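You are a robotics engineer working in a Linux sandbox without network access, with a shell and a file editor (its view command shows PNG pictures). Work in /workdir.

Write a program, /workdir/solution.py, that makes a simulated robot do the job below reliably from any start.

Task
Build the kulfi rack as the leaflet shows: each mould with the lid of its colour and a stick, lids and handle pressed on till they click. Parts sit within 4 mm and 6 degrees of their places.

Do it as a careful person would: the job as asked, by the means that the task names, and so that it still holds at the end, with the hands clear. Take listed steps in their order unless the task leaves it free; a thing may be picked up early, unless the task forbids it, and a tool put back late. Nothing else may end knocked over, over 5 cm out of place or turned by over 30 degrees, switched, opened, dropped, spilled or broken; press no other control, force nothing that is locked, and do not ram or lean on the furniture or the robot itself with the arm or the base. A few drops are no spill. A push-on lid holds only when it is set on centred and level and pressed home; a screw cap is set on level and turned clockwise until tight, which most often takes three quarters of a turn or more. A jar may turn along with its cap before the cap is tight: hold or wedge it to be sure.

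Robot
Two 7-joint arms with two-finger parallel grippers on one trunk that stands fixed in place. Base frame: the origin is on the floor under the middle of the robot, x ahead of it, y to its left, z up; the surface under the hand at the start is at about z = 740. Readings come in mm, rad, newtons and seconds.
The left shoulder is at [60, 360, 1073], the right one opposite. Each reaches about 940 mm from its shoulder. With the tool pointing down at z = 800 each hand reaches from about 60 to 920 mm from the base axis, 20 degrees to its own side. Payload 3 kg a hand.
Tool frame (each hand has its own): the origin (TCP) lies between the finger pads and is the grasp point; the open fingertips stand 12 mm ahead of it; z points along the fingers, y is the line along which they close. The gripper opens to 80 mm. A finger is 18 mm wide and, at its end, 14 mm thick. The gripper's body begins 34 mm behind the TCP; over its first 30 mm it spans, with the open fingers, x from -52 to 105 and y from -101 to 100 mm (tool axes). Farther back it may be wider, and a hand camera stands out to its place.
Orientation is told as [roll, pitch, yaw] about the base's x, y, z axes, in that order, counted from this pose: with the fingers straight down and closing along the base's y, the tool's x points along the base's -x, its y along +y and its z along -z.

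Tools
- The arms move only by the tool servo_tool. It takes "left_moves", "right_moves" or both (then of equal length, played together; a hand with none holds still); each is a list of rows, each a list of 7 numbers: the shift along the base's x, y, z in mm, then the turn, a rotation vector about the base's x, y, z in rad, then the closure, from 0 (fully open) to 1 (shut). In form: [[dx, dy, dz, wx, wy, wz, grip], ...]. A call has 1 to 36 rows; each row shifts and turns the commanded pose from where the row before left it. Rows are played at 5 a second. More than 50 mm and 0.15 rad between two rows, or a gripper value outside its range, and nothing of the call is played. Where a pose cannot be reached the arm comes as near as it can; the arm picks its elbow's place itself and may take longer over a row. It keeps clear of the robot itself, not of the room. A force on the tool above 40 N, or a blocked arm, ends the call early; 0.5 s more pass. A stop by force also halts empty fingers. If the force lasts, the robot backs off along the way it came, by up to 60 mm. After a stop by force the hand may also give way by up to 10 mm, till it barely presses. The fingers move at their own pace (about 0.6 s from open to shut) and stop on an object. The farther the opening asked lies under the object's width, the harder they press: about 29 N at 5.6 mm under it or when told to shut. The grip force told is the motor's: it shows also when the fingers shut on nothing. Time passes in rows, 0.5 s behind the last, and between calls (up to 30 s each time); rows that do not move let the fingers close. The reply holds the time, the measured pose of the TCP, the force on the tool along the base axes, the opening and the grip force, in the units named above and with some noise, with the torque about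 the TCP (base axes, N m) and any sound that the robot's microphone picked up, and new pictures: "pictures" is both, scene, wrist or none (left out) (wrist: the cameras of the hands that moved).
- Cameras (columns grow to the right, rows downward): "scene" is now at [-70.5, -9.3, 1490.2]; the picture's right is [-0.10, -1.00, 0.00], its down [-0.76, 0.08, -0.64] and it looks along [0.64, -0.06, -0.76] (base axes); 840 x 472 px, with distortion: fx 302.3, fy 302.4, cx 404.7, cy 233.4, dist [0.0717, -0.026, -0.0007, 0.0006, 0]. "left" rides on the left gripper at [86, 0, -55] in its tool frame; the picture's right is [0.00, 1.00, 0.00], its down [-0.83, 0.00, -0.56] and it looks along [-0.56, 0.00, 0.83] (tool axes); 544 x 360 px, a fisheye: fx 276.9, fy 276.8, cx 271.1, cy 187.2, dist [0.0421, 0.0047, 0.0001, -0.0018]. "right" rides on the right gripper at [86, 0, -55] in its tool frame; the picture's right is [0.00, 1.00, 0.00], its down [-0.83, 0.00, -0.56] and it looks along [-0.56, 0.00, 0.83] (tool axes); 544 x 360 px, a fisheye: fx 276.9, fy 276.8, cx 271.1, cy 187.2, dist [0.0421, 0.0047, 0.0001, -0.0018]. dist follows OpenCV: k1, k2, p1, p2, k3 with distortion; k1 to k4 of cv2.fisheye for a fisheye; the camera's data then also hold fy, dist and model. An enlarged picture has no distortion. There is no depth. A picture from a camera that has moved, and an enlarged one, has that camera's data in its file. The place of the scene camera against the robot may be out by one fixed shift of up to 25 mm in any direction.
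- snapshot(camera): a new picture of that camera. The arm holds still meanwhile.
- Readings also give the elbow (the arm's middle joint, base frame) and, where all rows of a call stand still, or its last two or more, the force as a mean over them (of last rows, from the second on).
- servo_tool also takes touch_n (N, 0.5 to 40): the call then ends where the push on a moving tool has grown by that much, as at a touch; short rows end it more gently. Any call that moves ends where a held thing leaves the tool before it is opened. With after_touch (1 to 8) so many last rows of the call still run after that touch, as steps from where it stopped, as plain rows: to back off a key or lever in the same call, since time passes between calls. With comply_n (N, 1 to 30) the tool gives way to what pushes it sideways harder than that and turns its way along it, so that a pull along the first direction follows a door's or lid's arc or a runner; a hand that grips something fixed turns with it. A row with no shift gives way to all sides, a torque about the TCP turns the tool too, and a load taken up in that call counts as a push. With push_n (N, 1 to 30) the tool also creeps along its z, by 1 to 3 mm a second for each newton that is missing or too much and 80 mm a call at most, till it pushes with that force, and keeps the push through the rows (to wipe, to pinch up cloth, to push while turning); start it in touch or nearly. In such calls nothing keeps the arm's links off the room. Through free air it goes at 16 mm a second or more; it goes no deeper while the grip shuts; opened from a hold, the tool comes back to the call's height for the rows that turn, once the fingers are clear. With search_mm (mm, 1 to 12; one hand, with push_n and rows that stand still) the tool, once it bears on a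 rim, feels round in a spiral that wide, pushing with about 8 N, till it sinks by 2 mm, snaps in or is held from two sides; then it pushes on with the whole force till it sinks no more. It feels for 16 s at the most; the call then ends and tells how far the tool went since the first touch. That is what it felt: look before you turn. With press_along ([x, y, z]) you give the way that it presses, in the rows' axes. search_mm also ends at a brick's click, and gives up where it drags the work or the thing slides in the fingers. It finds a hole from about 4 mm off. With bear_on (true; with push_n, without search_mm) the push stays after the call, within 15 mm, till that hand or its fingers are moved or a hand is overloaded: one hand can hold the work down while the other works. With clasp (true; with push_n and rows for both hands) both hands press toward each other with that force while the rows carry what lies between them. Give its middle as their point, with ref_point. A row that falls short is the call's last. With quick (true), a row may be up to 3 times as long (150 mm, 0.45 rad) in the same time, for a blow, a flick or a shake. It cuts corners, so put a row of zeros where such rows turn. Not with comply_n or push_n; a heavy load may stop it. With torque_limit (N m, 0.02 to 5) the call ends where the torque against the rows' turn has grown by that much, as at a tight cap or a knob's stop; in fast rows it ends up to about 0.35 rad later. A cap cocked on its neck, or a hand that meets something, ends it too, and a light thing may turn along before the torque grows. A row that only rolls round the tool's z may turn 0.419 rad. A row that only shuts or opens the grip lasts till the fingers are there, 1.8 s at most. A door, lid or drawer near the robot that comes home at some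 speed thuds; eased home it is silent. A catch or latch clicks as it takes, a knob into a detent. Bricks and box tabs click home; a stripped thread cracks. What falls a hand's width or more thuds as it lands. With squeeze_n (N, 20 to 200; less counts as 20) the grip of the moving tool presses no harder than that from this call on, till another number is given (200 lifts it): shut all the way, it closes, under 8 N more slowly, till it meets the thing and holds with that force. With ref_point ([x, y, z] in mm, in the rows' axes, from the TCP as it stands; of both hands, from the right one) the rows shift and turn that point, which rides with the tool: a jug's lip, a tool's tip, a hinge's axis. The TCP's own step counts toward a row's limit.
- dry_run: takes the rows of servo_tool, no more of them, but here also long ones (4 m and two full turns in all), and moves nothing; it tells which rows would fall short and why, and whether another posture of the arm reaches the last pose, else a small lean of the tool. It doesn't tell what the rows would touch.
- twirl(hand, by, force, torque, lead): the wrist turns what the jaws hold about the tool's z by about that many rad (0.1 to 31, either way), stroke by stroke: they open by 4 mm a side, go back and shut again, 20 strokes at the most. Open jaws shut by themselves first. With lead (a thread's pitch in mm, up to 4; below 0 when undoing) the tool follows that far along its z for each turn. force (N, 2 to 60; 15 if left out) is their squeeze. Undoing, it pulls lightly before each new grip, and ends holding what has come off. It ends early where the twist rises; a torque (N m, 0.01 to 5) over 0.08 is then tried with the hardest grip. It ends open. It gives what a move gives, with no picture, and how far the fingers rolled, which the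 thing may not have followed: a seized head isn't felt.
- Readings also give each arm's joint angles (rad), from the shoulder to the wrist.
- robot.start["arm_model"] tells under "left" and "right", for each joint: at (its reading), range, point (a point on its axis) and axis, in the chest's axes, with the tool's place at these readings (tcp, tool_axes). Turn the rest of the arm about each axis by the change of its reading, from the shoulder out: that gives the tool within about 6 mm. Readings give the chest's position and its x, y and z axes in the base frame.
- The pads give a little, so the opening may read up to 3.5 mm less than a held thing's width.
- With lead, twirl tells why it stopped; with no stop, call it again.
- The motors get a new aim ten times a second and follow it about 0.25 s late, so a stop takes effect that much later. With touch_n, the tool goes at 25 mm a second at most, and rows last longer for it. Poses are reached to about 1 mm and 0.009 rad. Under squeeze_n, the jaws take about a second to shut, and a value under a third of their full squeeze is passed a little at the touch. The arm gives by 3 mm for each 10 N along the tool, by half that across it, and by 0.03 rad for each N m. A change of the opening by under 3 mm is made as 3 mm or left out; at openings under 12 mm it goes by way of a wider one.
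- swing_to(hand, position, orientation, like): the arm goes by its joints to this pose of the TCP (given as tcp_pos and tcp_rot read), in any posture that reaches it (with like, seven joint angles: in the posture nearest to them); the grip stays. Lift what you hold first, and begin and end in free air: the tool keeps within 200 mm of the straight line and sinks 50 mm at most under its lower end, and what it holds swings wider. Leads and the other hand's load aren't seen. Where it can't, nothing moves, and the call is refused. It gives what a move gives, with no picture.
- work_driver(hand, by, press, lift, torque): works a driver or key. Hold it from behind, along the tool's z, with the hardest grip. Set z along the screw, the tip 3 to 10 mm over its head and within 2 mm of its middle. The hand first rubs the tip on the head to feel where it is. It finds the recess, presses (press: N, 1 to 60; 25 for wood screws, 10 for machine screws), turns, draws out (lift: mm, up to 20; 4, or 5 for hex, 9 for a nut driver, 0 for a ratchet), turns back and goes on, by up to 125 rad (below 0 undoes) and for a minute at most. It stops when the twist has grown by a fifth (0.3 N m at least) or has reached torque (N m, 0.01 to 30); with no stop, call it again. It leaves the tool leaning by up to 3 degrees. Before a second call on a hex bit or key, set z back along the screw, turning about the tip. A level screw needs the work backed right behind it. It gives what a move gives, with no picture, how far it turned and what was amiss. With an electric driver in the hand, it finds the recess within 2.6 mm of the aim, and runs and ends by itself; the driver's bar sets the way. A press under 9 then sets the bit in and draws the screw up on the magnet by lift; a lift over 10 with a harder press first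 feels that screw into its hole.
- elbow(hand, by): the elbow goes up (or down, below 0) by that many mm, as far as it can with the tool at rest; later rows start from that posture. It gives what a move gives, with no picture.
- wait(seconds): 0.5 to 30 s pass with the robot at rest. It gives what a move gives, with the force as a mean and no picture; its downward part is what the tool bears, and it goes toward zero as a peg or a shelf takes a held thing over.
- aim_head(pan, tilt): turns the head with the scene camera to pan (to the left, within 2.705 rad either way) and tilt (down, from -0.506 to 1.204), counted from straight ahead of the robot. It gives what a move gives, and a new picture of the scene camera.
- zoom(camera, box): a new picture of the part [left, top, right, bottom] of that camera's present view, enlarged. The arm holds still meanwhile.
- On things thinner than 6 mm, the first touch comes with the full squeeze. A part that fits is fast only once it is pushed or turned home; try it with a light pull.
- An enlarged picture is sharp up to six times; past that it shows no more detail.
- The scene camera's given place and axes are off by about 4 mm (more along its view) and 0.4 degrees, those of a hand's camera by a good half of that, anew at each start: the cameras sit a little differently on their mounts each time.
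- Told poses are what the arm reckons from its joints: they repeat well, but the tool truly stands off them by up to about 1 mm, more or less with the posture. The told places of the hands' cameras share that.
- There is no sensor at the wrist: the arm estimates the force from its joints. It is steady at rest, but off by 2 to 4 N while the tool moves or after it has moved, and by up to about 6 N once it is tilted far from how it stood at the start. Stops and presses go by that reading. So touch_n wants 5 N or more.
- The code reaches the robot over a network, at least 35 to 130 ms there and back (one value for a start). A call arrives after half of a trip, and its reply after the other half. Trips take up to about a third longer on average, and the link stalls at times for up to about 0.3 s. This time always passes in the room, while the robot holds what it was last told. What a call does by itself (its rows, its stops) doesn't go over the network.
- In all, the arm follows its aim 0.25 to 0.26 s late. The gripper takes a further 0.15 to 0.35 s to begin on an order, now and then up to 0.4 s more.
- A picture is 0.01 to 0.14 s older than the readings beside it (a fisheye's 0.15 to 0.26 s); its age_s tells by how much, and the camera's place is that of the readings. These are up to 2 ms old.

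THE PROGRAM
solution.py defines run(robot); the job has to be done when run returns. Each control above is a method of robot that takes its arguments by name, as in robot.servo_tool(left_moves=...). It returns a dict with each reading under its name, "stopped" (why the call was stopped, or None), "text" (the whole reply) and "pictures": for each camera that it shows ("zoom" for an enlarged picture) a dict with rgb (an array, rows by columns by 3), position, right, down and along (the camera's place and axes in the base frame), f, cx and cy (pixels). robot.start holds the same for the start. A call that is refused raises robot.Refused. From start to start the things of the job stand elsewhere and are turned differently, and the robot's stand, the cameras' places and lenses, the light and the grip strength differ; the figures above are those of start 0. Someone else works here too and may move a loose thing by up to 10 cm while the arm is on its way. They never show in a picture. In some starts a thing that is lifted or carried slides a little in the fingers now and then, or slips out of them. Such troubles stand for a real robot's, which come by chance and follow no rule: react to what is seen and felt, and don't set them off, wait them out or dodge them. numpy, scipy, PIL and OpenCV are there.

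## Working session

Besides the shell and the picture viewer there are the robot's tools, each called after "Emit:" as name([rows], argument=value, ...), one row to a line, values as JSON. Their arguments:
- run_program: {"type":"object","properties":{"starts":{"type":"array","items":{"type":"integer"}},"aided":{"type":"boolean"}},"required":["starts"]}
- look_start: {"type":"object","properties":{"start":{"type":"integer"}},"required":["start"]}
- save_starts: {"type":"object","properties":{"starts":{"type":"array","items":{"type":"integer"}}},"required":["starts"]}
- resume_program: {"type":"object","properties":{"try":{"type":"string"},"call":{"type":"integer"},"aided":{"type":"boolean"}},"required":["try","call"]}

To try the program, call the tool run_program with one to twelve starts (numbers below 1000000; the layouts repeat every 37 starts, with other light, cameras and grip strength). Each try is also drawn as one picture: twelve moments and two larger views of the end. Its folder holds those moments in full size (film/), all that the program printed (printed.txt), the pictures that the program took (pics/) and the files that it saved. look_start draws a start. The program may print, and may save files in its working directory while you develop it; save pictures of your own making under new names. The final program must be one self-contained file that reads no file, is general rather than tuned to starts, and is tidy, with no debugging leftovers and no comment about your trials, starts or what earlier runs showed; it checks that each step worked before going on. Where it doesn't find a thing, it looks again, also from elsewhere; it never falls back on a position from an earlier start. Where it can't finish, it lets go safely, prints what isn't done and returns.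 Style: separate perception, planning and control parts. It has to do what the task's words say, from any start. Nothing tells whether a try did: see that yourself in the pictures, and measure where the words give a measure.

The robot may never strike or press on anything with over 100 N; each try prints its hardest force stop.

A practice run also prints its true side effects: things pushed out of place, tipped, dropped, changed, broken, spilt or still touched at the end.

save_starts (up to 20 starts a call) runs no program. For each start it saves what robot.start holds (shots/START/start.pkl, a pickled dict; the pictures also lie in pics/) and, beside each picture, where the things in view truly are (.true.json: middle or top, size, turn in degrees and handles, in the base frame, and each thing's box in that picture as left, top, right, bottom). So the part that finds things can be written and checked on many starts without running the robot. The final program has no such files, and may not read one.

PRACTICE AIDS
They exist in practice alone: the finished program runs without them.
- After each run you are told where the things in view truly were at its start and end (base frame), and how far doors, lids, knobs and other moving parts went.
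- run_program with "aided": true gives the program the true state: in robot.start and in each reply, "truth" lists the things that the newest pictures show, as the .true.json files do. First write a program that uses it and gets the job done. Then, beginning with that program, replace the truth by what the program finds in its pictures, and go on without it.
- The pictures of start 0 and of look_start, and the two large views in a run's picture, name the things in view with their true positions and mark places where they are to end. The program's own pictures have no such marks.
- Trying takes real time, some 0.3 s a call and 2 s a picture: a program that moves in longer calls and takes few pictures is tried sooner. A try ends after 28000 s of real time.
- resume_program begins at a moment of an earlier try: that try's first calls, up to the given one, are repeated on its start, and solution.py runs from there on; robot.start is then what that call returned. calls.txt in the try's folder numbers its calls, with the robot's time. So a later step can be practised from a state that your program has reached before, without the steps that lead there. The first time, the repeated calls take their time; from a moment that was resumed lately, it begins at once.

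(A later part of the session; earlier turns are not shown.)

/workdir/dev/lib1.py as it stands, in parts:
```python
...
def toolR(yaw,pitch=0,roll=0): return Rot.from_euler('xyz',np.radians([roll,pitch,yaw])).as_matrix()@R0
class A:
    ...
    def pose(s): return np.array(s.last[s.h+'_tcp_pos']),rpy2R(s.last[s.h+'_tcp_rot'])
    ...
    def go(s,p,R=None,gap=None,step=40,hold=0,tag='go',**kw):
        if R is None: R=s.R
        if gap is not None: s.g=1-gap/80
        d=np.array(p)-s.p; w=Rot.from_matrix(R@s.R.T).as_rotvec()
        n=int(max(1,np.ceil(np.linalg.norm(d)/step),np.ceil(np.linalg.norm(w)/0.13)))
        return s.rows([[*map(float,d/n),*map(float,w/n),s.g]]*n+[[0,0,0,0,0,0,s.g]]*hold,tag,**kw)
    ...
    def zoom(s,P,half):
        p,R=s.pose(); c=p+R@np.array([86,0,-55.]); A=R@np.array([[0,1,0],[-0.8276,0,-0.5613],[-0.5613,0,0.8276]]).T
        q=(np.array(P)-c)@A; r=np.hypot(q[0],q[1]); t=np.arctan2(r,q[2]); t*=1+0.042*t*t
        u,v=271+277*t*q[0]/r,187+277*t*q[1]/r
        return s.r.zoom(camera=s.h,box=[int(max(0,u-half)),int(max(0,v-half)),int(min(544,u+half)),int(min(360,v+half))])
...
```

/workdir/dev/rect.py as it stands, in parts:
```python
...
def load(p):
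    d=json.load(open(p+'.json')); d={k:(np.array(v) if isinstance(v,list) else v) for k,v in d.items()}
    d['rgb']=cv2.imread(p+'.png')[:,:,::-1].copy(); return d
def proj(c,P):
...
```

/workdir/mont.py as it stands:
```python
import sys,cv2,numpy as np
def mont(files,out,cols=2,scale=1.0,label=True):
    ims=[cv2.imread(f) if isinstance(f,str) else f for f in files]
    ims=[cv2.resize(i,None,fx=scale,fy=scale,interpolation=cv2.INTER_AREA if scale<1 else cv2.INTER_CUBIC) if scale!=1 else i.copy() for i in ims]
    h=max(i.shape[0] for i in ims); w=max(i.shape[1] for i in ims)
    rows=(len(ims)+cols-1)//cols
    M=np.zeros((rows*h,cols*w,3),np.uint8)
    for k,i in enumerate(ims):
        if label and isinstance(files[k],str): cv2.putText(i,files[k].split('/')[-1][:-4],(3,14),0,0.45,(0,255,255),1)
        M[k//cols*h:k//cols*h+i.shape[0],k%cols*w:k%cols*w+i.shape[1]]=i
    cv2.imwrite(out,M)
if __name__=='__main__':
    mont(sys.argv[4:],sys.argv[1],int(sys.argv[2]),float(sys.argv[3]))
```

```bash
cd /workdir; ls runs/011_start5/pics/*right.png; python3 - <<'E'
import sys,glob; sys.path.insert(0,'dev')
from rect import *; from mont import mont
from scipy.optimize import least_squares
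# scene camera shift from the deck corners
c=load('runs/004_start5/pics/007_zoom')
def ax(d): a=np.radians(d); return np.array([np.cos(a),np.sin(a),0]),np.array([-np.sin(a),np.cos(a),0])
u,v=ax(-100); D=np.array([420,25,765.])
P=[D-136*u+27*v,D+136*u+27*v,D+136*u-27*v,D-136*u-27*v]; px=np.array([[189,257],[684,328],[676,412],[161,337]])
r=least_squares(lambda d:(proj(c,np.array(P)-d)-px).ravel(),np.zeros(3)); print(r.x,r.fun); d=r.x
c=load('runs/004_start5/pics/002_zoom'); c['position']=c['position']+d
px=np.array([[184,393],[644,398],[674,39],[162,36]])
def quad(p):
    x,y,yaw,w,h,lean=p; u,v=ax(yaw); o=np.array([x,y,742]); up=np.cos(np.radians(lean))*np.array([0,0,1])+np.sin(np.radians(lean))*v
    return np.array([o-w/2*u,o+w/2*u,o+w/2*u+h*up,o-w/2*u+h*up])
r=least_squares(lambda p:(proj(c,quad(p))-px).ravel(),[700,0,-90,400,300,15]); print(r.x,r.fun,quad(r.x))
def hit(c,px,z):
    dd=c['along']+(px[0]-c['cx'])/c['f']*c['right']+(px[1]-c['cy'])/c['f']*c['down']; return c['position']+dd*(z-c['position'][2])/dd[2]
print('table back',hit(c,[739,261],740),hit(c,[0,262],740),hit(c,[801,474],740))
Q=quad(r.x)
ims=[]
for f in ['runs/006_start5/pics/061_left']+[f[:-4] for f in sorted(glob.glob('runs/011_start5/pics/*right.png'))[-2:]]:
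    k=load(f); im=k['rgb'][:,:,::-1].copy()
    for i in range(4):
        pts=proj(k,np.linspace(Q[i],Q[(i+1)%4],20)); cv2.polylines(im,[pts.astype(np.int32)],False,(0,0,255),1)
    ims.append(im)
mont(ims,'pics/a.png',3)
E
```

```text
runs/011_start5/pics/264_right.png
runs/011_start5/pics/265_right.png
[ -5.40211264  11.96607185 -15.87717474] [ 0.49423353 -1.33255654  0.16205976  0.57110412 -0.72127608  2.30295824
  0.11212522 -1.67902847]
[696.82839649  14.45223988 -90.57638429 422.19604329 303.52199299
  28.8380069 ] [ 0.38028926 -0.01729025  0.41280655  0.0267728  -0.37475453  0.4806946
 -0.33788954 -0.49152534] [[ 698.95196531  225.53958009  742.        ]
 [ 694.70482768 -196.63510033  742.        ]
 [ 841.09665865 -198.10782308 1007.88129521]
 [ 845.34379628  224.06685734 1007.88129521]]
table back [ 901.58913243 -320.51387762  740.        ] [895.48949405 442.59495499 740.        ] [ 602.82905644 -320.77778982  740.        ]
```

View /workdir/pics/a.png

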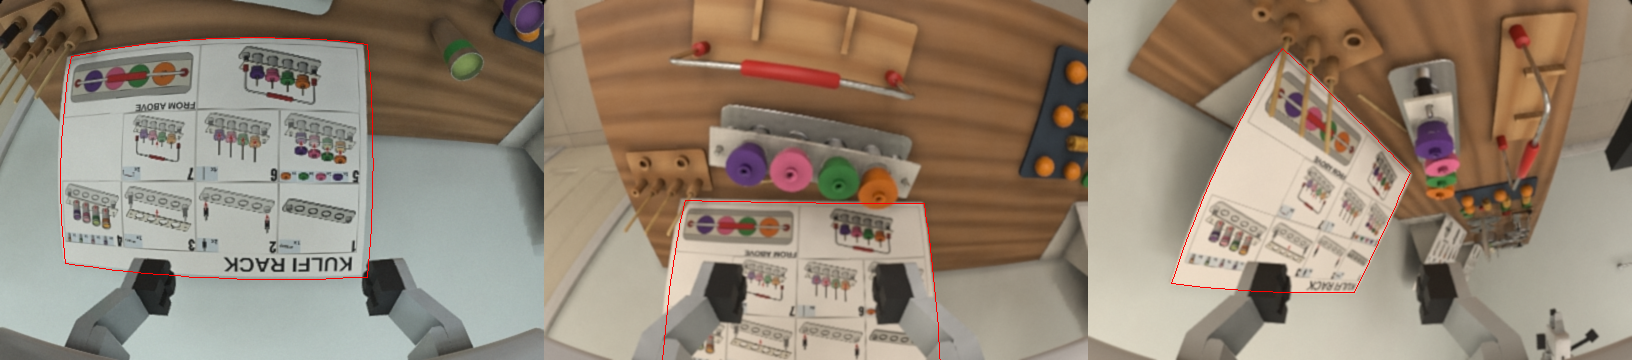

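```bash
cd /workdir; python3 - <<'E'
import json,pickle,numpy as np,sys
sys.path.insert(0,'dev'); from rect import proj
lo=[];
for s in range(37):
    S=pickle.load(open(f'shots/{s}/start.pkl','rb')); c=S['pictures']['scene']
    T=json.load(open(f'shots/{s}/pics/000_scene.true.json'))['things']
    P=np.array([t['centre'] for t in T]); q=(proj(c,P)-[c['cx'],c['cy']])/c['f']
    hit=c['position']+c['along']*(740-c['position'][2])/c['along'][2]
    lo.append([*q.min(0),*q.max(0),c['f'],*(hit[:2]-T[0]['centre'][:2]),*P[:,:2].min(0),*P[:,:2].max(0),*S['left_tcp_pos'],*S['right_tcp_pos']])
lo=np.array(lo); np.set_printoptions(precision=2,suppress=True,linewidth=200); print(lo.min(0)); print(lo.max(0))
E
cat dev/lib1.py - > solution.py <<'E'
def run(robot):
    import time
    L=A(robot,'left'); R=A(robot,'right'); s=robot.start
    T=s['truth']; T=T['things'] if isinstance(T,dict) else T
    json.dump(T,open('truth.json','w'))
    n=14
    rows=lambda a,p:[[*map(float,(np.array(p)-a.p)/n),0,0,0,0]]*n
    r=robot.servo_tool(left_moves=rows(L,[340,500,1100]),right_moves=rows(R,[340,-500,1100]),pictures='scene')
    print(r['left_tcp_pos'],r['right_tcp_pos'],r['stopped'])
    L.last=R.last=r; L.p,L.R=L.pose(); R.p,R.R=R.pose()
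    c=r['pictures']['scene']; f=c['f']
    for v in (-0.3,0.22):
        robot.zoom(camera='scene',box=[c['cx']-0.58*f,max(0,c['cy']+(v-0.32)*f),c['cx']+0.58*f,c['cy']+(v+0.32)*f])
    d=[t for t in T if t['name']=='holed deck'][0]; D=np.array([*d['centre'][:2],765.]); n=d['yaw']+90
    log=[]
    for yaw,pitch,h in ((n-40,0,950),(n+10,-15,925),(n+60,0,950),(n+120,0,965)):
        Rm=toolR(yaw,pitch); p=D+[0,0,h-765]
        R.go(p,Rm); z=R.zoom(D,165); log.append([R.last['right_tcp_pos'],R.last['right_tcp_rot']])
    json.dump(log,open('poses.json','w'))
E
```

```text
[  -0.43   -0.27    0.21    0.11  298.5  -169.18 -112.35  267.   -497.    636.    125.    368.5    31.9   981.1   406.1  -482.3   977.1 ]
[  -0.2    -0.11    0.4     0.21  390.6    46.54   57.7   511.     22.    957.    640.    683.5   500.3  1082.7   638.2    45.6  1087.  ]
```

Emit:
run_program(starts=[0,1], aided=true)

```text
start 0: the program ran to its end; ended at 15 s after 11 calls; force stops 0; side effects: none; picture: runs/012_start0/film.png
truly, at the start (base frame, mm): kulfi rack base middle [643.0, -99.0, 753.0], turned -135.0 degrees; rack post middle [553.0, -315.0, 782.0], turned -142.0 degrees; rack post middle [497.0, -360.0, 782.0], turned -142.0 degrees; holed deck middle [517.0, 25.0, 762.0], turned -135.0 degrees; orange kulfi mould middle [815.0, 12.0, 782.0], turned 180.0 degrees; bamboo stick middle [592.0, -336.0, 810.0], turned -142.0 degrees; green kulfi mould middle [726.0, 112.0, 782.0], turned -127.0 degrees; bamboo stick middle [564.0, -358.0, 810.0], turned -142.0 degrees; pink kulfi mould middle [823.0, 127.0, 782.0], turned -154.0 degrees; bamboo stick middle [536.0, -380.0, 810.0], turned -142.0 degrees; purple kulfi mould middle [753.0, 233.0, 782.0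], turned 120.0 degrees; bamboo stick middle [507.0, -403.0, 810.0], turned -142.0 degrees; orange mould lid middle [361.0, -203.0, 749.0], turned -171.0 degrees; green mould lid middle [385.0, -112.0, 749.0], turned -136.0 degrees; pink mould lid middle [447.0, -296.0, 749.0], turned 147.0 degrees; purple mould lid middle [484.0, -215.0, 749.0], turned -67.0 degrees
truly, at the end (base frame, mm): kulfi rack base middle [643.0, -99.0, 753.0], turned -135.0 degrees; rack post middle [553.0, -315.0, 782.0], turned -142.0 degrees; rack post middle [497.0, -360.0, 782.0], turned -142.0 degrees; holed deck middle [517.0, 25.0, 762.0], turned -135.0 degrees; orange kulfi mould middle [815.0, 12.0, 782.0], turned 180.0 degrees; bamboo stick middle [592.0, -336.0, 810.0], turned -142.0 degrees; green kulfi mould middle [726.0, 112.0, 782.0], turned -127.0 degrees; bamboo stick middle [564.0, -358.0, 810.0], turned -142.0 degrees; pink kulfi mould middle [823.0, 127.0, 782.0], turned -154.0 degrees; bamboo stick middle [536.0, -380.0, 810.0], turned -142.0 degrees; purple kulfi mould middle [753.0, 233.0, 782.0], turned 120.0 degrees; bamboo stick middle [507.0, -403.0, 810.0], turned -142.0 degrees; orange mould lid middle [361.0, -203.0, 749.0], turned -171.0 degrees; green mould lid middle [385.0, -112.0, 749.0], turned -136.0 degrees; pink mould lid middle [447.0, -296.0, 749.0], turned 147.0 degrees; purple mould lid middle [484.0, -215.0, 749.0], turned -67.0 degrees
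[339.0, 500.3, 1099.9] [339.7, -500.1, 1099.7] None
7.9 right go [517.   25.5 950.2] err [0.  0.5 0.2] [ 0.005  0.005 -0.   ] F [0.5, -0.1, 0.1] gap 80.0 0.0 None []
10.0 right go [516.7  25.1 925.1] err [-0.3  0.1  0.1] [0.001 0.001 0.004] F [-0.1, 1.1, 0.4] gap 80.0 0.0 None []
12.0 right go [516.8  25.5 950.1] err [-0.2  0.5  0.1] [ 0.003 -0.001 -0.004] F [0.0, 1.3, 0.8] gap 80.0 0.1 None []
14.4 right go [516.3  25.  965.1] err [-0.7  0.   0.1] [-0.001 -0.005  0.004] F [0.2, 0.2, -0.4] gap 80.0 0.1 None []

start 1: the program ran to its end; ended at 15 s after 11 calls; force stops 0; side effects: none; picture: runs/012_start1/film.png
truly, at the start (base frame, mm): kulfi rack base middle [661.0, 16.0, 753.0], turned -135.0 degrees; rack post middle [538.0, -168.0, 782.0], turned -137.0 degrees; rack post middle [485.0, -217.0, 782.0], turned -137.0 degrees; holed deck middle [585.0, 150.0, 762.0], turned -138.0 degrees; orange kulfi mould middle [840.0, 69.0, 782.0], turned 27.0 degrees; bamboo stick middle [578.0, -185.0, 810.0], turned -137.0 degrees; green kulfi mould middle [823.0, 281.0, 782.0], turned 6.0 degrees; bamboo stick middle [552.0, -210.0, 810.0], turned -137.0 degrees; pink kulfi mould middle [777.0, 181.0, 782.0], turned 166.0 degrees; bamboo stick middle [526.0, -234.0, 810.0], turned -137.0 degrees; purple kulfi mould middle [733.0, -50.0, 782.0], turned -41.0 degrees; bamboo stick middle [499.0, -259.0, 810.0], turned -137.0 degrees; orange mould lid middle [476.0, -101.0, 749.0], turned 129.0 degrees; green mould lid middle [580.0, -303.0, 749.0], turned -81.0 degrees; pink mould lid middle [379.0, -108.0, 749.0], turned -61.0 degrees; purple mould lid middle [452.0, -12.0, 749.0], turned -142.0 degrees
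truly, at the end (base frame, mm): kulfi rack base middle [661.0, 16.0, 753.0], turned -135.0 degrees; rack post middle [538.0, -168.0, 782.0], turned -137.0 degrees; rack post middle [485.0, -217.0, 782.0], turned -137.0 degrees; holed deck middle [585.0, 150.0, 762.0], turned -138.0 degrees; orange kulfi mould middle [840.0, 69.0, 782.0], turned 27.0 degrees; bamboo stick middle [578.0, -185.0, 810.0], turned -137.0 degrees; green kulfi mould middle [823.0, 281.0, 782.0], turned 6.0 degrees; bamboo stick middle [552.0, -210.0, 810.0], turned -137.0 degrees; pink kulfi mould middle [777.0, 181.0, 782.0], turned 166.0 degrees; bamboo stick middle [526.0, -234.0, 810.0], turned -137.0 degrees; purple kulfi mould middle [733.0, -50.0, 782.0], turned -41.0 degrees; bamboo stick middle [499.0, -259.0, 810.0], turned -137.0 degrees; orange mould lid middle [476.0, -101.0, 749.0], turned 129.0 degrees; green mould lid middle [580.0, -303.0, 749.0], turned -81.0 degrees; pink mould lid middle [379.0, -108.0, 749.0], turned -61.0 degrees; purple mould lid middle [452.0, -12.0, 749.0], turned -142.0 degrees
[340.1, 499.6, 1099.0] [339.7, -499.5, 1100.0] None
8.0 right go [584.5 151.1 950.5] err [-0.5  1.1  0.5] [-0.     0.004  0.004] F [1.1, 2.5, 0.0] gap 79.9 0.1 None []
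10.1 right go [584.6 150.  926. ] err [-0.4 -0.   1. ] [-0.005 -0.     0.   ] F [0.5, 0.7, -0.8] gap 79.9 0.2 None []
12.2 right go [584.8 149.8 950.6] err [-0.2 -0.2  0.6] [ 0.001  0.004 -0.002] F [1.6, 1.0, 1.1] gap 79.9 0.1 None []
14.7 right go [584.9 149.6 966.1] err [-0.1 -0.4  1.1] [0.003 0.001 0.002] F [3.3, 0.9, -0.1] gap 79.9 0.1 None []
```

```bash
cd /workdir; ls runs runs/*start1/ | tail -30; P=$(ls -d runs/*_start1 | tail -1)/pics; python3 mont.py pics/a.png 4 0.55 $P/*zoom.png $P/001_scene.png
```

```text
runs:
002_start1
004_start5
005_start5
006_start5
007_start5
008_start5
009_start5
010_start5
011_start5
012_start0
012_start1

runs/002_start1/:
pics

runs/012_start1/:
calls.txt
film
film.png
pics
poses.json
printed.txt
solution.py
truth.json
```

View /workdir/pics/a.png

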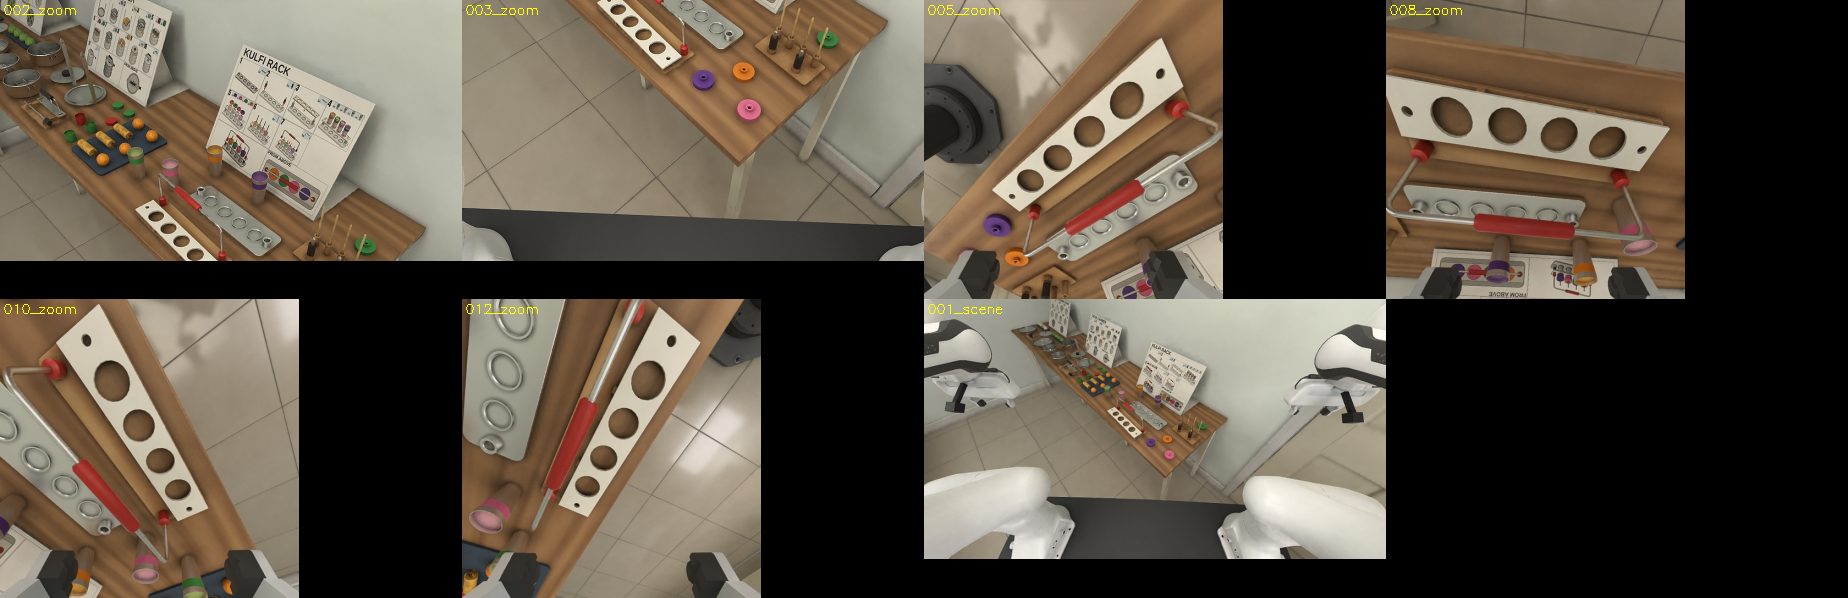

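```bash
cd /workdir; python3 - <<'E'
s=open('solution.py').read()
s=s.replace("def run(robot):\n","def print(*a,**k): pass\ndef run(robot):\n")
s=s.replace("""    for v in (-0.3,0.22):
        robot.zoom(camera='scene',box=[c['cx']-0.58*f,max(0,c['cy']+(v-0.32)*f),c['cx']+0.58*f,c['cy']+(v+0.32)*f])
""","""    robot.zoom(camera='scene',box=[c['cx']-0.58*f,max(0,c['cy']-0.38*f),c['cx']+0.55*f,c['cy']+0.26*f])
""")
s=s.replace("    json.dump(log","    R.go(D+[0,0,300],toolR(n,10),pictures='wrist'); log.append([R.last['right_tcp_pos'],R.last['right_tcp_rot']])\n    json.dump(log")
open('solution.py','w').write(s)
E
```

```text
(no output)
```

Emit:
run_program(starts=[43,46,48,53,55,60,64,65,69,72], aided=true)

```text
start 43: the program ran to its end; ended at 18 s after 11 calls; force stops 0; side effects: none; picture: runs/013_start43/film.png
truly, at the start (base frame, mm): kulfi rack base middle [612.0, -49.0, 753.0], turned -131.0 degrees; rack post middle [477.0, -225.0, 782.0], turned -129.0 degrees; rack post middle [432.0, -280.0, 782.0], turned -129.0 degrees; holed deck middle [505.0, 57.0, 762.0], turned -131.0 degrees; orange kulfi mould middle [616.0, -179.0, 782.0], turned -55.0 degrees; bamboo stick middle [520.0, -236.0, 810.0], turned -129.0 degrees; green kulfi mould middle [924.0, 88.0, 782.0], turned 15.0 degrees; bamboo stick middle [497.0, -264.0, 810.0], turned -129.0 degrees; pink kulfi mould middle [765.0, 214.0, 782.0], turned 75.0 degrees; bamboo stick middle [474.0, -292.0, 810.0], turned -129.0 degrees; purple kulfi mould middle [683.0, 161.0, 782.0], turned 9.0 degrees; bamboo stick middle [451.0, -320.0, 810.0], turned -129.0 degrees; orange mould lid middle [319.0, -183.0, 749.0], turned 79.0 degrees; green mould lid middle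 [355.0, -105.0, 749.0], turned -67.0 degrees; pink mould lid middle [439.0, -157.0, 749.0], turned 26.0 degrees; purple mould lid middle [591.0, -350.0, 749.0], turned -60.0 degrees
truly, at the end (base frame, mm): kulfi rack base middle [612.0, -49.0, 753.0], turned -131.0 degrees; rack post middle [477.0, -225.0, 782.0], turned -129.0 degrees; rack post middle [432.0, -280.0, 782.0], turned -129.0 degrees; holed deck middle [505.0, 57.0, 762.0], turned -131.0 degrees; orange kulfi mould middle [616.0, -179.0, 782.0], turned -55.0 degrees; bamboo stick middle [520.0, -236.0, 810.0], turned -129.0 degrees; green kulfi mould middle [924.0, 88.0, 782.0], turned 15.0 degrees; bamboo stick middle [497.0, -264.0, 810.0], turned -129.0 degrees; pink kulfi mould middle [765.0, 214.0, 782.0], turned 75.0 degrees; bamboo stick middle [474.0, -292.0, 810.0], turned -129.0 degrees; purple kulfi mould middle [683.0, 161.0, 782.0], turned 9.0 degrees; bamboo stick middle [451.0, -320.0, 810.0], turned -129.0 degrees; orange mould lid middle [319.0, -183.0, 749.0], turned 79.0 degrees; green mould lid middle [355.0, -105.0, 749.0], turned -67.0 degrees; pink mould lid middle [439.0, -157.0, 749.0], turned 26.0 degrees; purple mould lid middle [591.0, -350.0, 749.0], turned -60.0 degrees

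start 46: the program ran to its end; ended at 19 s after 11 calls; force stops 0; side effects: none; picture: runs/013_start46/film.png
truly, at the start (base frame, mm): kulfi rack base middle [667.0, 35.0, 753.0], turned -135.0 degrees; rack post middle [546.0, -143.0, 782.0], turned -122.0 degrees; rack post middle [508.0, -204.0, 782.0], turned -122.0 degrees; holed deck middle [571.0, 134.0, 762.0], turned -136.0 degrees; orange kulfi mould middle [775.0, 216.0, 782.0], turned 131.0 degrees; bamboo stick middle [590.0, -149.0, 810.0], turned -122.0 degrees; green kulfi mould middle [769.0, 357.0, 782.0], turned 39.0 degrees; bamboo stick middle [571.0, -179.0, 810.0], turned -122.0 degrees; pink kulfi mould middle [883.0, 245.0, 782.0], turned -102.0 degrees; bamboo stick middle [552.0, -210.0, 810.0], turned -122.0 degrees; purple kulfi mould middle [684.0, -77.0, 782.0], turned -30.0 degrees; bamboo stick middle [533.0, -241.0, 810.0], turned -122.0 degrees; orange mould lid middle [354.0, -83.0, 749.0], turned -164.0 degrees; green mould lid middle [500.0, -64.0, 749.0], turned -55.0 degrees; pink mould lid middle [433.0, -110.0, 749.0], turned 149.0 degrees; purple mould lid middle [682.0, -273.0, 749.0], turned 82.0 degrees
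truly, at the end (base frame, mm): kulfi rack base middle [667.0, 35.0, 753.0], turned -135.0 degrees; rack post middle [546.0, -143.0, 782.0], turned -122.0 degrees; rack post middle [508.0, -204.0, 782.0], turned -122.0 degrees; holed deck middle [571.0, 134.0, 762.0], turned -136.0 degrees; orange kulfi mould middle [775.0, 216.0, 782.0], turned 131.0 degrees; bamboo stick middle [590.0, -149.0, 810.0], turned -122.0 degrees; green kulfi mould middle [769.0, 357.0, 782.0], turned 39.0 degrees; bamboo stick middle [571.0, -179.0, 810.0], turned -122.0 degrees; pink kulfi mould middle [883.0, 245.0, 782.0], turned -102.0 degrees; bamboo stick middle [552.0, -210.0, 810.0], turned -122.0 degrees; purple kulfi mould middle [684.0, -77.0, 782.0], turned -30.0 degrees; bamboo stick middle [533.0, -241.0, 810.0], turned -122.0 degrees; orange mould lid middle [354.0, -83.0, 749.0], turned -164.0 degrees; green mould lid middle [500.0, -64.0, 749.0], turned -55.0 degrees; pink mould lid middle [433.0, -110.0, 749.0], turned 149.0 degrees; purple mould lid middle [682.0, -273.0, 749.0], turned 82.0 degrees

start 48: the program ran to its end; ended at 19 s after 11 calls; force stops 0; side effects: none; picture: runs/013_start48/film.png
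truly, at the start (base frame, mm): kulfi rack base middle [737.0, 23.0, 753.0], turned -126.0 degrees; rack post middle [598.0, -122.0, 782.0], turned -136.0 degrees; rack post middle [546.0, -172.0, 782.0], turned -136.0 degrees; holed deck middle [623.0, 158.0, 762.0], turned -139.0 degrees; orange kulfi mould middle [813.0, 261.0, 782.0], turned -46.0 degrees; bamboo stick middle [639.0, -139.0, 810.0], turned -136.0 degrees; green kulfi mould middle [907.0, 126.0, 782.0], turned -8.0 degrees; bamboo stick middle [613.0, -164.0, 810.0], turned -136.0 degrees; pink kulfi mould middle [957.0, 218.0, 782.0], turned -131.0 degrees; bamboo stick middle [587.0, -189.0, 810.0], turned -136.0 degrees; purple kulfi mould middle [884.0, 289.0, 782.0], turned 74.0 degrees; bamboo stick middle [561.0, -213.0, 810.0], turned -136.0 degrees; orange mould lid middle [413.0, -60.0, 749.0], turned 42.0 degrees; green mould lid middle [452.0, 4.0, 749.0], turned -22.0 degrees; pink mould lid middle [513.0, -38.0, 749.0], turned 129.0 degrees; purple mould lid middle [660.0, -248.0, 749.0], turned 93.0 degrees
truly, at the end (base frame, mm): kulfi rack base middle [737.0, 23.0, 753.0], turned -126.0 degrees; rack post middle [598.0, -122.0, 782.0], turned -136.0 degrees; rack post middle [546.0, -172.0, 782.0], turned -136.0 degrees; holed deck middle [623.0, 158.0, 762.0], turned -139.0 degrees; orange kulfi mould middle [813.0, 261.0, 782.0], turned -46.0 degrees; bamboo stick middle [639.0, -139.0, 810.0], turned -136.0 degrees; green kulfi mould middle [907.0, 126.0, 782.0], turned -8.0 degrees; bamboo stick middle [613.0, -164.0, 810.0], turned -136.0 degrees; pink kulfi mould middle [957.0, 218.0, 782.0], turned -131.0 degrees; bamboo stick middle [587.0, -189.0, 810.0], turned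 -136.0 degrees; purple kulfi mould middle [884.0, 289.0, 782.0], turned 74.0 degrees; bamboo stick middle [561.0, -213.0, 810.0], turned -136.0 degrees; orange mould lid middle [413.0, -60.0, 749.0], turned 42.0 degrees; green mould lid middle [452.0, 4.0, 749.0], turned -22.0 degrees; pink mould lid middle [513.0, -38.0, 749.0], turned 129.0 degrees; purple mould lid middle [660.0, -248.0, 749.0], turned 93.0 degrees

start 53: the program ran to its end; ended at 18 s after 11 calls; force stops 0; side effects: none; picture: runs/013_start53/film.png
truly, at the start (base frame, mm): kulfi rack base middle [575.0, 28.0, 753.0], turned -91.0 degrees; rack post middle [701.0, -165.0, 782.0], turned -102.0 degrees; rack post middle [685.0, -235.0, 782.0], turned -102.0 degrees; holed deck middle [434.0, 44.0, 762.0], turned -85.0 degrees; orange kulfi mould middle [660.0, 95.0, 782.0], turned 11.0 degrees; bamboo stick middle [743.0, -156.0, 810.0], turned -102.0 degrees; green kulfi mould middle [500.0, 246.0, 782.0], turned 41.0 degrees; bamboo stick middle [736.0, -191.0, 810.0], turned -102.0 degrees; pink kulfi mould middle [565.0, 350.0, 782.0], turned 96.0 degrees; bamboo stick middle [728.0, -226.0, 810.0], turned -102.0 degrees; purple kulfi mould middle [638.0, 271.0, 782.0], turned 104.0 degrees; bamboo stick middle [721.0, -262.0, 810.0], turned -102.0 degrees; orange mould lid middle [421.0, -274.0, 749.0], turned -87.0 degrees; green mould lid middle [431.0, -197.0, 749.0], turned 21.0 degrees; pink mould lid middle [600.0, -173.0, 749.0], turned -102.0 degrees; purple mould lid middle [524.0, -166.0, 749.0], turned -81.0 degrees
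truly, at the end (base frame, mm): kulfi rack base middle [575.0, 28.0, 753.0], turned -91.0 degrees; rack post middle [701.0, -165.0, 782.0], turned -102.0 degrees; rack post middle [685.0, -235.0, 782.0], turned -102.0 degrees; holed deck middle [434.0, 44.0, 762.0], turned -85.0 degrees; orange kulfi mould middle [660.0, 95.0, 782.0], turned 11.0 degrees; bamboo stick middle [743.0, -156.0, 810.0], turned -102.0 degrees; green kulfi mould middle [500.0, 246.0, 782.0], turned 41.0 degrees; bamboo stick middle [736.0, -191.0, 810.0], turned -102.0 degrees; pink kulfi mould middle [565.0, 350.0, 782.0], turned 96.0 degrees; bamboo stick middle [728.0, -226.0, 810.0], turned -102.0 degrees; purple kulfi mould middle [638.0, 271.0, 782.0], turned 104.0 degrees; bamboo stick middle [721.0, -262.0, 810.0], turned -102.0 degrees; orange mould lid middle [421.0, -274.0, 749.0], turned -87.0 degrees; green mould lid middle [431.0, -197.0, 749.0], turned 21.0 degrees; pink mould lid middle [600.0, -173.0, 749.0], turned -102.0 degrees; purple mould lid middle [524.0, -166.0, 749.0], turned -81.0 degrees

start 55: the program ran to its end; ended at 19 s after 11 calls; force stops 0; side effects: none; picture: runs/013_start55/film.png
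truly, at the start (base frame, mm): kulfi rack base middle [665.0, 32.0, 753.0], turned -135.0 degrees; rack post middle [577.0, -185.0, 782.0], turned -147.0 degrees; rack post middle [517.0, -224.0, 782.0], turned -147.0 degrees; holed deck middle [555.0, 127.0, 762.0], turned -135.0 degrees; orange kulfi mould middle [712.0, 270.0, 782.0], turned -20.0 degrees; bamboo stick middle [614.0, -208.0, 810.0], turned -147.0 degrees; green kulfi mould middle [829.0, 300.0, 782.0], turned 60.0 degrees; bamboo stick middle [584.0, -228.0, 810.0], turned -147.0 degrees; pink kulfi mould middle [868.0, 125.0, 782.0], turned -49.0 degrees; bamboo stick middle [554.0, -248.0, 810.0], turned -147.0 degrees; purple kulfi mould middle [855.0, 210.0, 782.0], turned -111.0 degrees; bamboo stick middle [524.0, -267.0, 810.0], turned -147.0 degrees; orange mould lid middle [338.0, -76.0, 749.0], turned 86.0 degrees; green mould lid middle [521.0, -117.0, 749.0], turned -107.0 degrees; pink mould lid middle [400.0, -144.0, 749.0], turned -33.0 degrees; purple mould lid middle [792.0, 31.0, 749.0], turned 151.0 degrees
truly, at the end (base frame, mm): kulfi rack base middle [665.0, 32.0, 753.0], turned -135.0 degrees; rack post middle [577.0, -185.0, 782.0], turned -147.0 degrees; rack post middle [517.0, -224.0, 782.0], turned -147.0 degrees; holed deck middle [555.0, 127.0, 762.0], turned -135.0 degrees; orange kulfi mould middle [712.0, 270.0, 782.0], turned -20.0 degrees; bamboo stick middle [614.0, -208.0, 810.0], turned -147.0 degrees; green kulfi mould middle [829.0, 300.0, 782.0], turned 60.0 degrees; bamboo stick middle [584.0, -228.0, 810.0], turned -147.0 degrees; pink kulfi mould middle [868.0, 125.0, 782.0], turned -49.0 degrees; bamboo stick middle [554.0, -248.0, 810.0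], turned -147.0 degrees; purple kulfi mould middle [855.0, 210.0, 782.0], turned -111.0 degrees; bamboo stick middle [524.0, -267.0, 810.0], turned -147.0 degrees; orange mould lid middle [338.0, -76.0, 749.0], turned 86.0 degrees; green mould lid middle [521.0, -117.0, 749.0], turned -107.0 degrees; pink mould lid middle [400.0, -144.0, 749.0], turned -33.0 degrees; purple mould lid middle [792.0, 31.0, 749.0], turned 151.0 degrees

start 60: the program ran to its end; ended at 18 s after 11 calls; force stops 0; side effects: none; picture: runs/013_start60/film.png
truly, at the start (base frame, mm): kulfi rack base middle [505.0, 86.0, 753.0], turned -92.0 degrees; rack post middle [562.0, -119.0, 782.0], turned -91.0 degrees; rack post middle [561.0, -191.0, 782.0], turned -91.0 degrees; holed deck middle [378.0, 141.0, 762.0], turned -89.0 degrees; orange kulfi mould middle [590.0, 273.0, 782.0], turned 106.0 degrees; bamboo stick middle [602.0, -101.0, 810.0], turned -91.0 degrees; green kulfi mould middle [599.0, 170.0, 782.0], turned 136.0 degrees; bamboo stick middle [602.0, -137.0, 810.0], turned -91.0 degrees; pink kulfi mould middle [358.0, 325.0, 782.0], turned 117.0 degrees; bamboo stick middle [602.0, -173.0, 810.0], turned -91.0 degrees; purple kulfi mould middle [589.0, 342.0, 782.0], turned 53.0 degrees; bamboo stick middle [601.0, -209.0, 810.0], turned -91.0 degrees; orange mould lid middle [377.0, -69.0, 749.0], turned -42.0 degrees; green mould lid middle [760.0, -148.0, 749.0], turned -2.0 degrees; pink mould lid middle [423.0, -172.0, 749.0], turned 9.0 degrees; purple mould lid middle [334.0, -160.0, 749.0], turned 169.0 degrees
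truly, at the end (base frame, mm): kulfi rack base middle [505.0, 86.0, 753.0], turned -92.0 degrees; rack post middle [562.0, -119.0, 782.0], turned -91.0 degrees; rack post middle [561.0, -191.0, 782.0], turned -91.0 degrees; holed deck middle [378.0, 141.0, 762.0], turned -89.0 degrees; orange kulfi mould middle [590.0, 273.0, 782.0], turned 106.0 degrees; bamboo stick middle [602.0, -101.0, 810.0], turned -91.0 degrees; green kulfi mould middle [599.0, 170.0, 782.0], turned 136.0 degrees; bamboo stick middle [602.0, -137.0, 810.0], turned -91.0 degrees; pink kulfi mould middle [358.0, 325.0, 782.0], turned 117.0 degrees; bamboo stick middle [602.0, -173.0, 810.0], turned -91.0 degrees; purple kulfi mould middle [589.0, 342.0, 782.0], turned 53.0 degrees; bamboo stick middle [601.0, -209.0, 810.0], turned -91.0 degrees; orange mould lid middle [377.0, -69.0, 749.0], turned -42.0 degrees; green mould lid middle [760.0, -148.0, 749.0], turned -2.0 degrees; pink mould lid middle [423.0, -172.0, 749.0], turned 9.0 degrees; purple mould lid middle [334.0, -160.0, 749.0], turned 169.0 degrees

start 64: the program ran to its end; ended at 19 s after 11 calls; force stops 0; side effects: none; picture: runs/013_start64/film.png
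truly, at the start (base frame, mm): kulfi rack base middle [736.0, 33.0, 753.0], turned 30.0 degrees; rack post middle [587.0, -116.0, 782.0], turned -130.0 degrees; rack post middle [541.0, -172.0, 782.0], turned -130.0 degrees; holed deck middle [587.0, 130.0, 762.0], turned -133.0 degrees; orange kulfi mould middle [728.0, 268.0, 782.0], turned -100.0 degrees; bamboo stick middle [629.0, -128.0, 810.0], turned -130.0 degrees; green kulfi mould middle [859.0, 313.0, 782.0], turned -69.0 degrees; bamboo stick middle [606.0, -156.0, 810.0], turned -130.0 degrees; pink kulfi mould middle [943.0, 241.0, 782.0], turned 45.0 degrees; bamboo stick middle [583.0, -184.0, 810.0], turned -130.0 degrees; purple kulfi mould middle [913.0, 149.0, 782.0], turned -15.0 degrees; bamboo stick middle [560.0, -211.0, 810.0], turned -130.0 degrees; orange mould lid middle [443.0, -29.0, 749.0], turned 166.0 degrees; green mould lid middle [399.0, -110.0, 749.0], turned -151.0 degrees; pink mould lid middle [673.0, -319.0, 749.0], turned -32.0 degrees; purple mould lid middle [708.0, -195.0, 749.0], turned 37.0 degrees
truly, at the end (base frame, mm): kulfi rack base middle [736.0, 33.0, 753.0], turned 30.0 degrees; rack post middle [587.0, -116.0, 782.0], turned -130.0 degrees; rack post middle [541.0, -172.0, 782.0], turned -130.0 degrees; holed deck middle [587.0, 130.0, 762.0], turned -133.0 degrees; orange kulfi mould middle [728.0, 268.0, 782.0], turned -100.0 degrees; bamboo stick middle [629.0, -128.0, 810.0], turned -130.0 degrees; green kulfi mould middle [859.0, 313.0, 782.0], turned -69.0 degrees; bamboo stick middle [606.0, -156.0, 810.0], turned -130.0 degrees; pink kulfi mould middle [943.0, 241.0, 782.0], turned 45.0 degrees; bamboo stick middle [583.0, -184.0, 810.0],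 turned -130.0 degrees; purple kulfi mould middle [913.0, 149.0, 782.0], turned -15.0 degrees; bamboo stick middle [560.0, -211.0, 810.0], turned -130.0 degrees; orange mould lid middle [443.0, -29.0, 749.0], turned 166.0 degrees; green mould lid middle [399.0, -110.0, 749.0], turned -151.0 degrees; pink mould lid middle [673.0, -319.0, 749.0], turned -32.0 degrees; purple mould lid middle [708.0, -195.0, 749.0], turned 37.0 degrees

start 65: the program ran to its end; ended at 18 s after 11 calls; force stops 0; side effects: none; picture: runs/013_start65/film.png
truly, at the start (base frame, mm): kulfi rack base middle [596.0, 76.0, 753.0], turned 113.0 degrees; rack post middle [581.0, -172.0, 782.0], turned -108.0 degrees; rack post middle [558.0, -241.0, 782.0], turned -108.0 degrees; holed deck middle [404.0, 21.0, 762.0], turned -87.0 degrees; orange kulfi mould middle [646.0, 308.0, 782.0], turned -168.0 degrees; bamboo stick middle [624.0, -168.0, 810.0], turned -108.0 degrees; green kulfi mould middle [383.0, 299.0, 782.0], turned -59.0 degrees; bamboo stick middle [613.0, -202.0, 810.0], turned -108.0 degrees; pink kulfi mould middle [563.0, 327.0, 782.0], turned -60.0 degrees; bamboo stick middle [602.0, -236.0, 810.0], turned -108.0 degrees; purple kulfi mould middle [482.0, 346.0, 782.0], turned -123.0 degrees; bamboo stick middle [590.0, -270.0, 810.0], turned -108.0 degrees; orange mould lid middle [484.0, -279.0, 749.0], turned -84.0 degrees; green mould lid middle [459.0, -185.0, 749.0], turned 1.0 degrees; pink mould lid middle [794.0, -198.0, 749.0], turned -102.0 degrees; purple mould lid middle [710.0, -217.0, 749.0], turned -123.0 degrees
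truly, at the end (base frame, mm): kulfi rack base middle [596.0, 76.0, 753.0], turned 113.0 degrees; rack post middle [581.0, -172.0, 782.0], turned -108.0 degrees; rack post middle [558.0, -241.0, 782.0], turned -108.0 degrees; holed deck middle [404.0, 21.0, 762.0], turned -87.0 degrees; orange kulfi mould middle [646.0, 308.0, 782.0], turned -168.0 degrees; bamboo stick middle [624.0, -168.0, 810.0], turned -108.0 degrees; green kulfi mould middle [383.0, 299.0, 782.0], turned -59.0 degrees; bamboo stick middle [613.0, -202.0, 810.0], turned -108.0 degrees; pink kulfi mould middle [563.0, 327.0, 782.0], turned -60.0 degrees; bamboo stick middle [602.0, -236.0, 810.0], turned -108.0 degrees; purple kulfi mould middle [482.0, 346.0, 782.0], turned -123.0 degrees; bamboo stick middle [590.0, -270.0, 810.0], turned -108.0 degrees; orange mould lid middle [484.0, -279.0, 749.0], turned -84.0 degrees; green mould lid middle [459.0, -185.0, 749.0], turned 1.0 degrees; pink mould lid middle [794.0, -198.0, 749.0], turned -102.0 degrees; purple mould lid middle [710.0, -217.0, 749.0], turned -123.0 degrees

start 69: the program ran to its end; ended at 19 s after 11 calls; force stops 0; side effects: none; picture: runs/013_start69/film.png
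truly, at the start (base frame, mm): kulfi rack base middle [749.0, -92.0, 753.0], turned -135.0 degrees; rack post middle [591.0, -289.0, 782.0], turned -131.0 degrees; rack post middle [544.0, -344.0, 782.0], turned -131.0 degrees; holed deck middle [591.0, 7.0, 762.0], turned -135.0 degrees; orange kulfi mould middle [910.0, 46.0, 782.0], turned 83.0 degrees; bamboo stick middle [633.0, -302.0, 810.0], turned -131.0 degrees; green kulfi mould middle [718.0, 163.0, 782.0], turned -38.0 degrees; bamboo stick middle [610.0, -329.0, 810.0], turned -131.0 degrees; pink kulfi mould middle [812.0, 112.0, 782.0], turned -77.0 degrees; bamboo stick middle [586.0, -356.0, 810.0], turned -131.0 degrees; purple kulfi mould middle [797.0, 213.0, 782.0], turned 157.0 degrees; bamboo stick middle [562.0, -383.0, 810.0], turned -131.0 degrees; orange mould lid middle [413.0, -239.0, 749.0], turned 16.0 degrees; green mould lid middle [431.0, -114.0, 749.0], turned 89.0 degrees; pink mould lid middle [502.0, -274.0, 749.0], turned 96.0 degrees; purple mould lid middle [570.0, -193.0, 749.0], turned -129.0 degrees
truly, at the end (base frame, mm): kulfi rack base middle [749.0, -92.0, 753.0], turned -135.0 degrees; rack post middle [591.0, -289.0, 782.0], turned -131.0 degrees; rack post middle [544.0, -344.0, 782.0], turned -131.0 degrees; holed deck middle [591.0, 7.0, 762.0], turned -135.0 degrees; orange kulfi mould middle [910.0, 46.0, 782.0], turned 83.0 degrees; bamboo stick middle [633.0, -302.0, 810.0], turned -131.0 degrees; green kulfi mould middle [718.0, 163.0, 782.0], turned -38.0 degrees; bamboo stick middle [610.0, -329.0, 810.0], turned -131.0 degrees; pink kulfi mould middle [812.0, 112.0, 782.0], turned -77.0 degrees; bamboo stick middle [586.0, -356.0, 810.0], turned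 -131.0 degrees; purple kulfi mould middle [797.0, 213.0, 782.0], turned 157.0 degrees; bamboo stick middle [562.0, -383.0, 810.0], turned -131.0 degrees; orange mould lid middle [413.0, -239.0, 749.0], turned 16.0 degrees; green mould lid middle [431.0, -114.0, 749.0], turned 89.0 degrees; pink mould lid middle [502.0, -274.0, 749.0], turned 96.0 degrees; purple mould lid middle [570.0, -193.0, 749.0], turned -129.0 degrees

start 72: the program ran to its end; ended at 21 s after 11 calls; force stops 1, the hardest at 53 N; side effects: none; picture: runs/013_start72/film.png
truly, at the start (base frame, mm): kulfi rack base middle [530.0, 344.0, 753.0], turned -74.0 degrees; rack post middle [543.0, 109.0, 782.0], turned -86.0 degrees; rack post middle [549.0, 37.0, 782.0], turned -86.0 degrees; holed deck middle [363.0, 337.0, 762.0], turned -92.0 degrees; orange kulfi mould middle [483.0, 560.0, 782.0], turned 168.0 degrees; bamboo stick middle [582.0, 130.0, 810.0], turned -86.0 degrees; green kulfi mould middle [434.0, 640.0, 782.0], turned 175.0 degrees; bamboo stick middle [585.0, 94.0, 810.0], turned -86.0 degrees; pink kulfi mould middle [591.0, 583.0, 782.0], turned -35.0 degrees; bamboo stick middle [587.0, 58.0, 810.0], turned -86.0 degrees; purple kulfi mould middle [365.0, 577.0, 782.0], turned -119.0 degrees; bamboo stick middle [590.0, 22.0, 810.0], turned -86.0 degrees; orange mould lid middle [761.0, 73.0, 749.0], turned 65.0 degrees; green mould lid middle [341.0, 92.0, 749.0], turned -178.0 degrees; pink mould lid middle [454.0, 64.0, 749.0], turned -176.0 degrees; purple mould lid middle [424.0, 150.0, 749.0], turned -109.0 degrees
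truly, at the end (base frame, mm): kulfi rack base middle [530.0, 344.0, 753.0], turned -74.0 degrees; rack post middle [543.0, 109.0, 782.0], turned -86.0 degrees; rack post middle [549.0, 37.0, 782.0], turned -86.0 degrees; holed deck middle [363.0, 337.0, 762.0], turned -92.0 degrees; orange kulfi mould middle [483.0, 560.0, 782.0], turned 168.0 degrees; bamboo stick middle [582.0, 130.0, 810.0], turned -86.0 degrees; green kulfi mould middle [434.0, 640.0, 782.0], turned 175.0 degrees; bamboo stick middle [585.0, 94.0, 810.0], turned -86.0 degrees; pink kulfi mould middle [591.0, 583.0, 782.0], turned -35.0 degrees; bamboo stick middle [587.0, 58.0, 810.0], turned -86.0 degrees; purple kulfi mould middle [365.0, 577.0, 782.0], turned -119.0 degrees; bamboo stick middle [590.0, 22.0, 810.0], turned -86.0 degrees; orange mould lid middle [761.0, 73.0, 749.0], turned 65.0 degrees; green mould lid middle [341.0, 92.0, 749.0], turned -178.0 degrees; pink mould lid middle [454.0, 64.0, 749.0], turned -176.0 degrees; purple mould lid middle [424.0, 150.0, 749.0], turned -109.0 degrees
```

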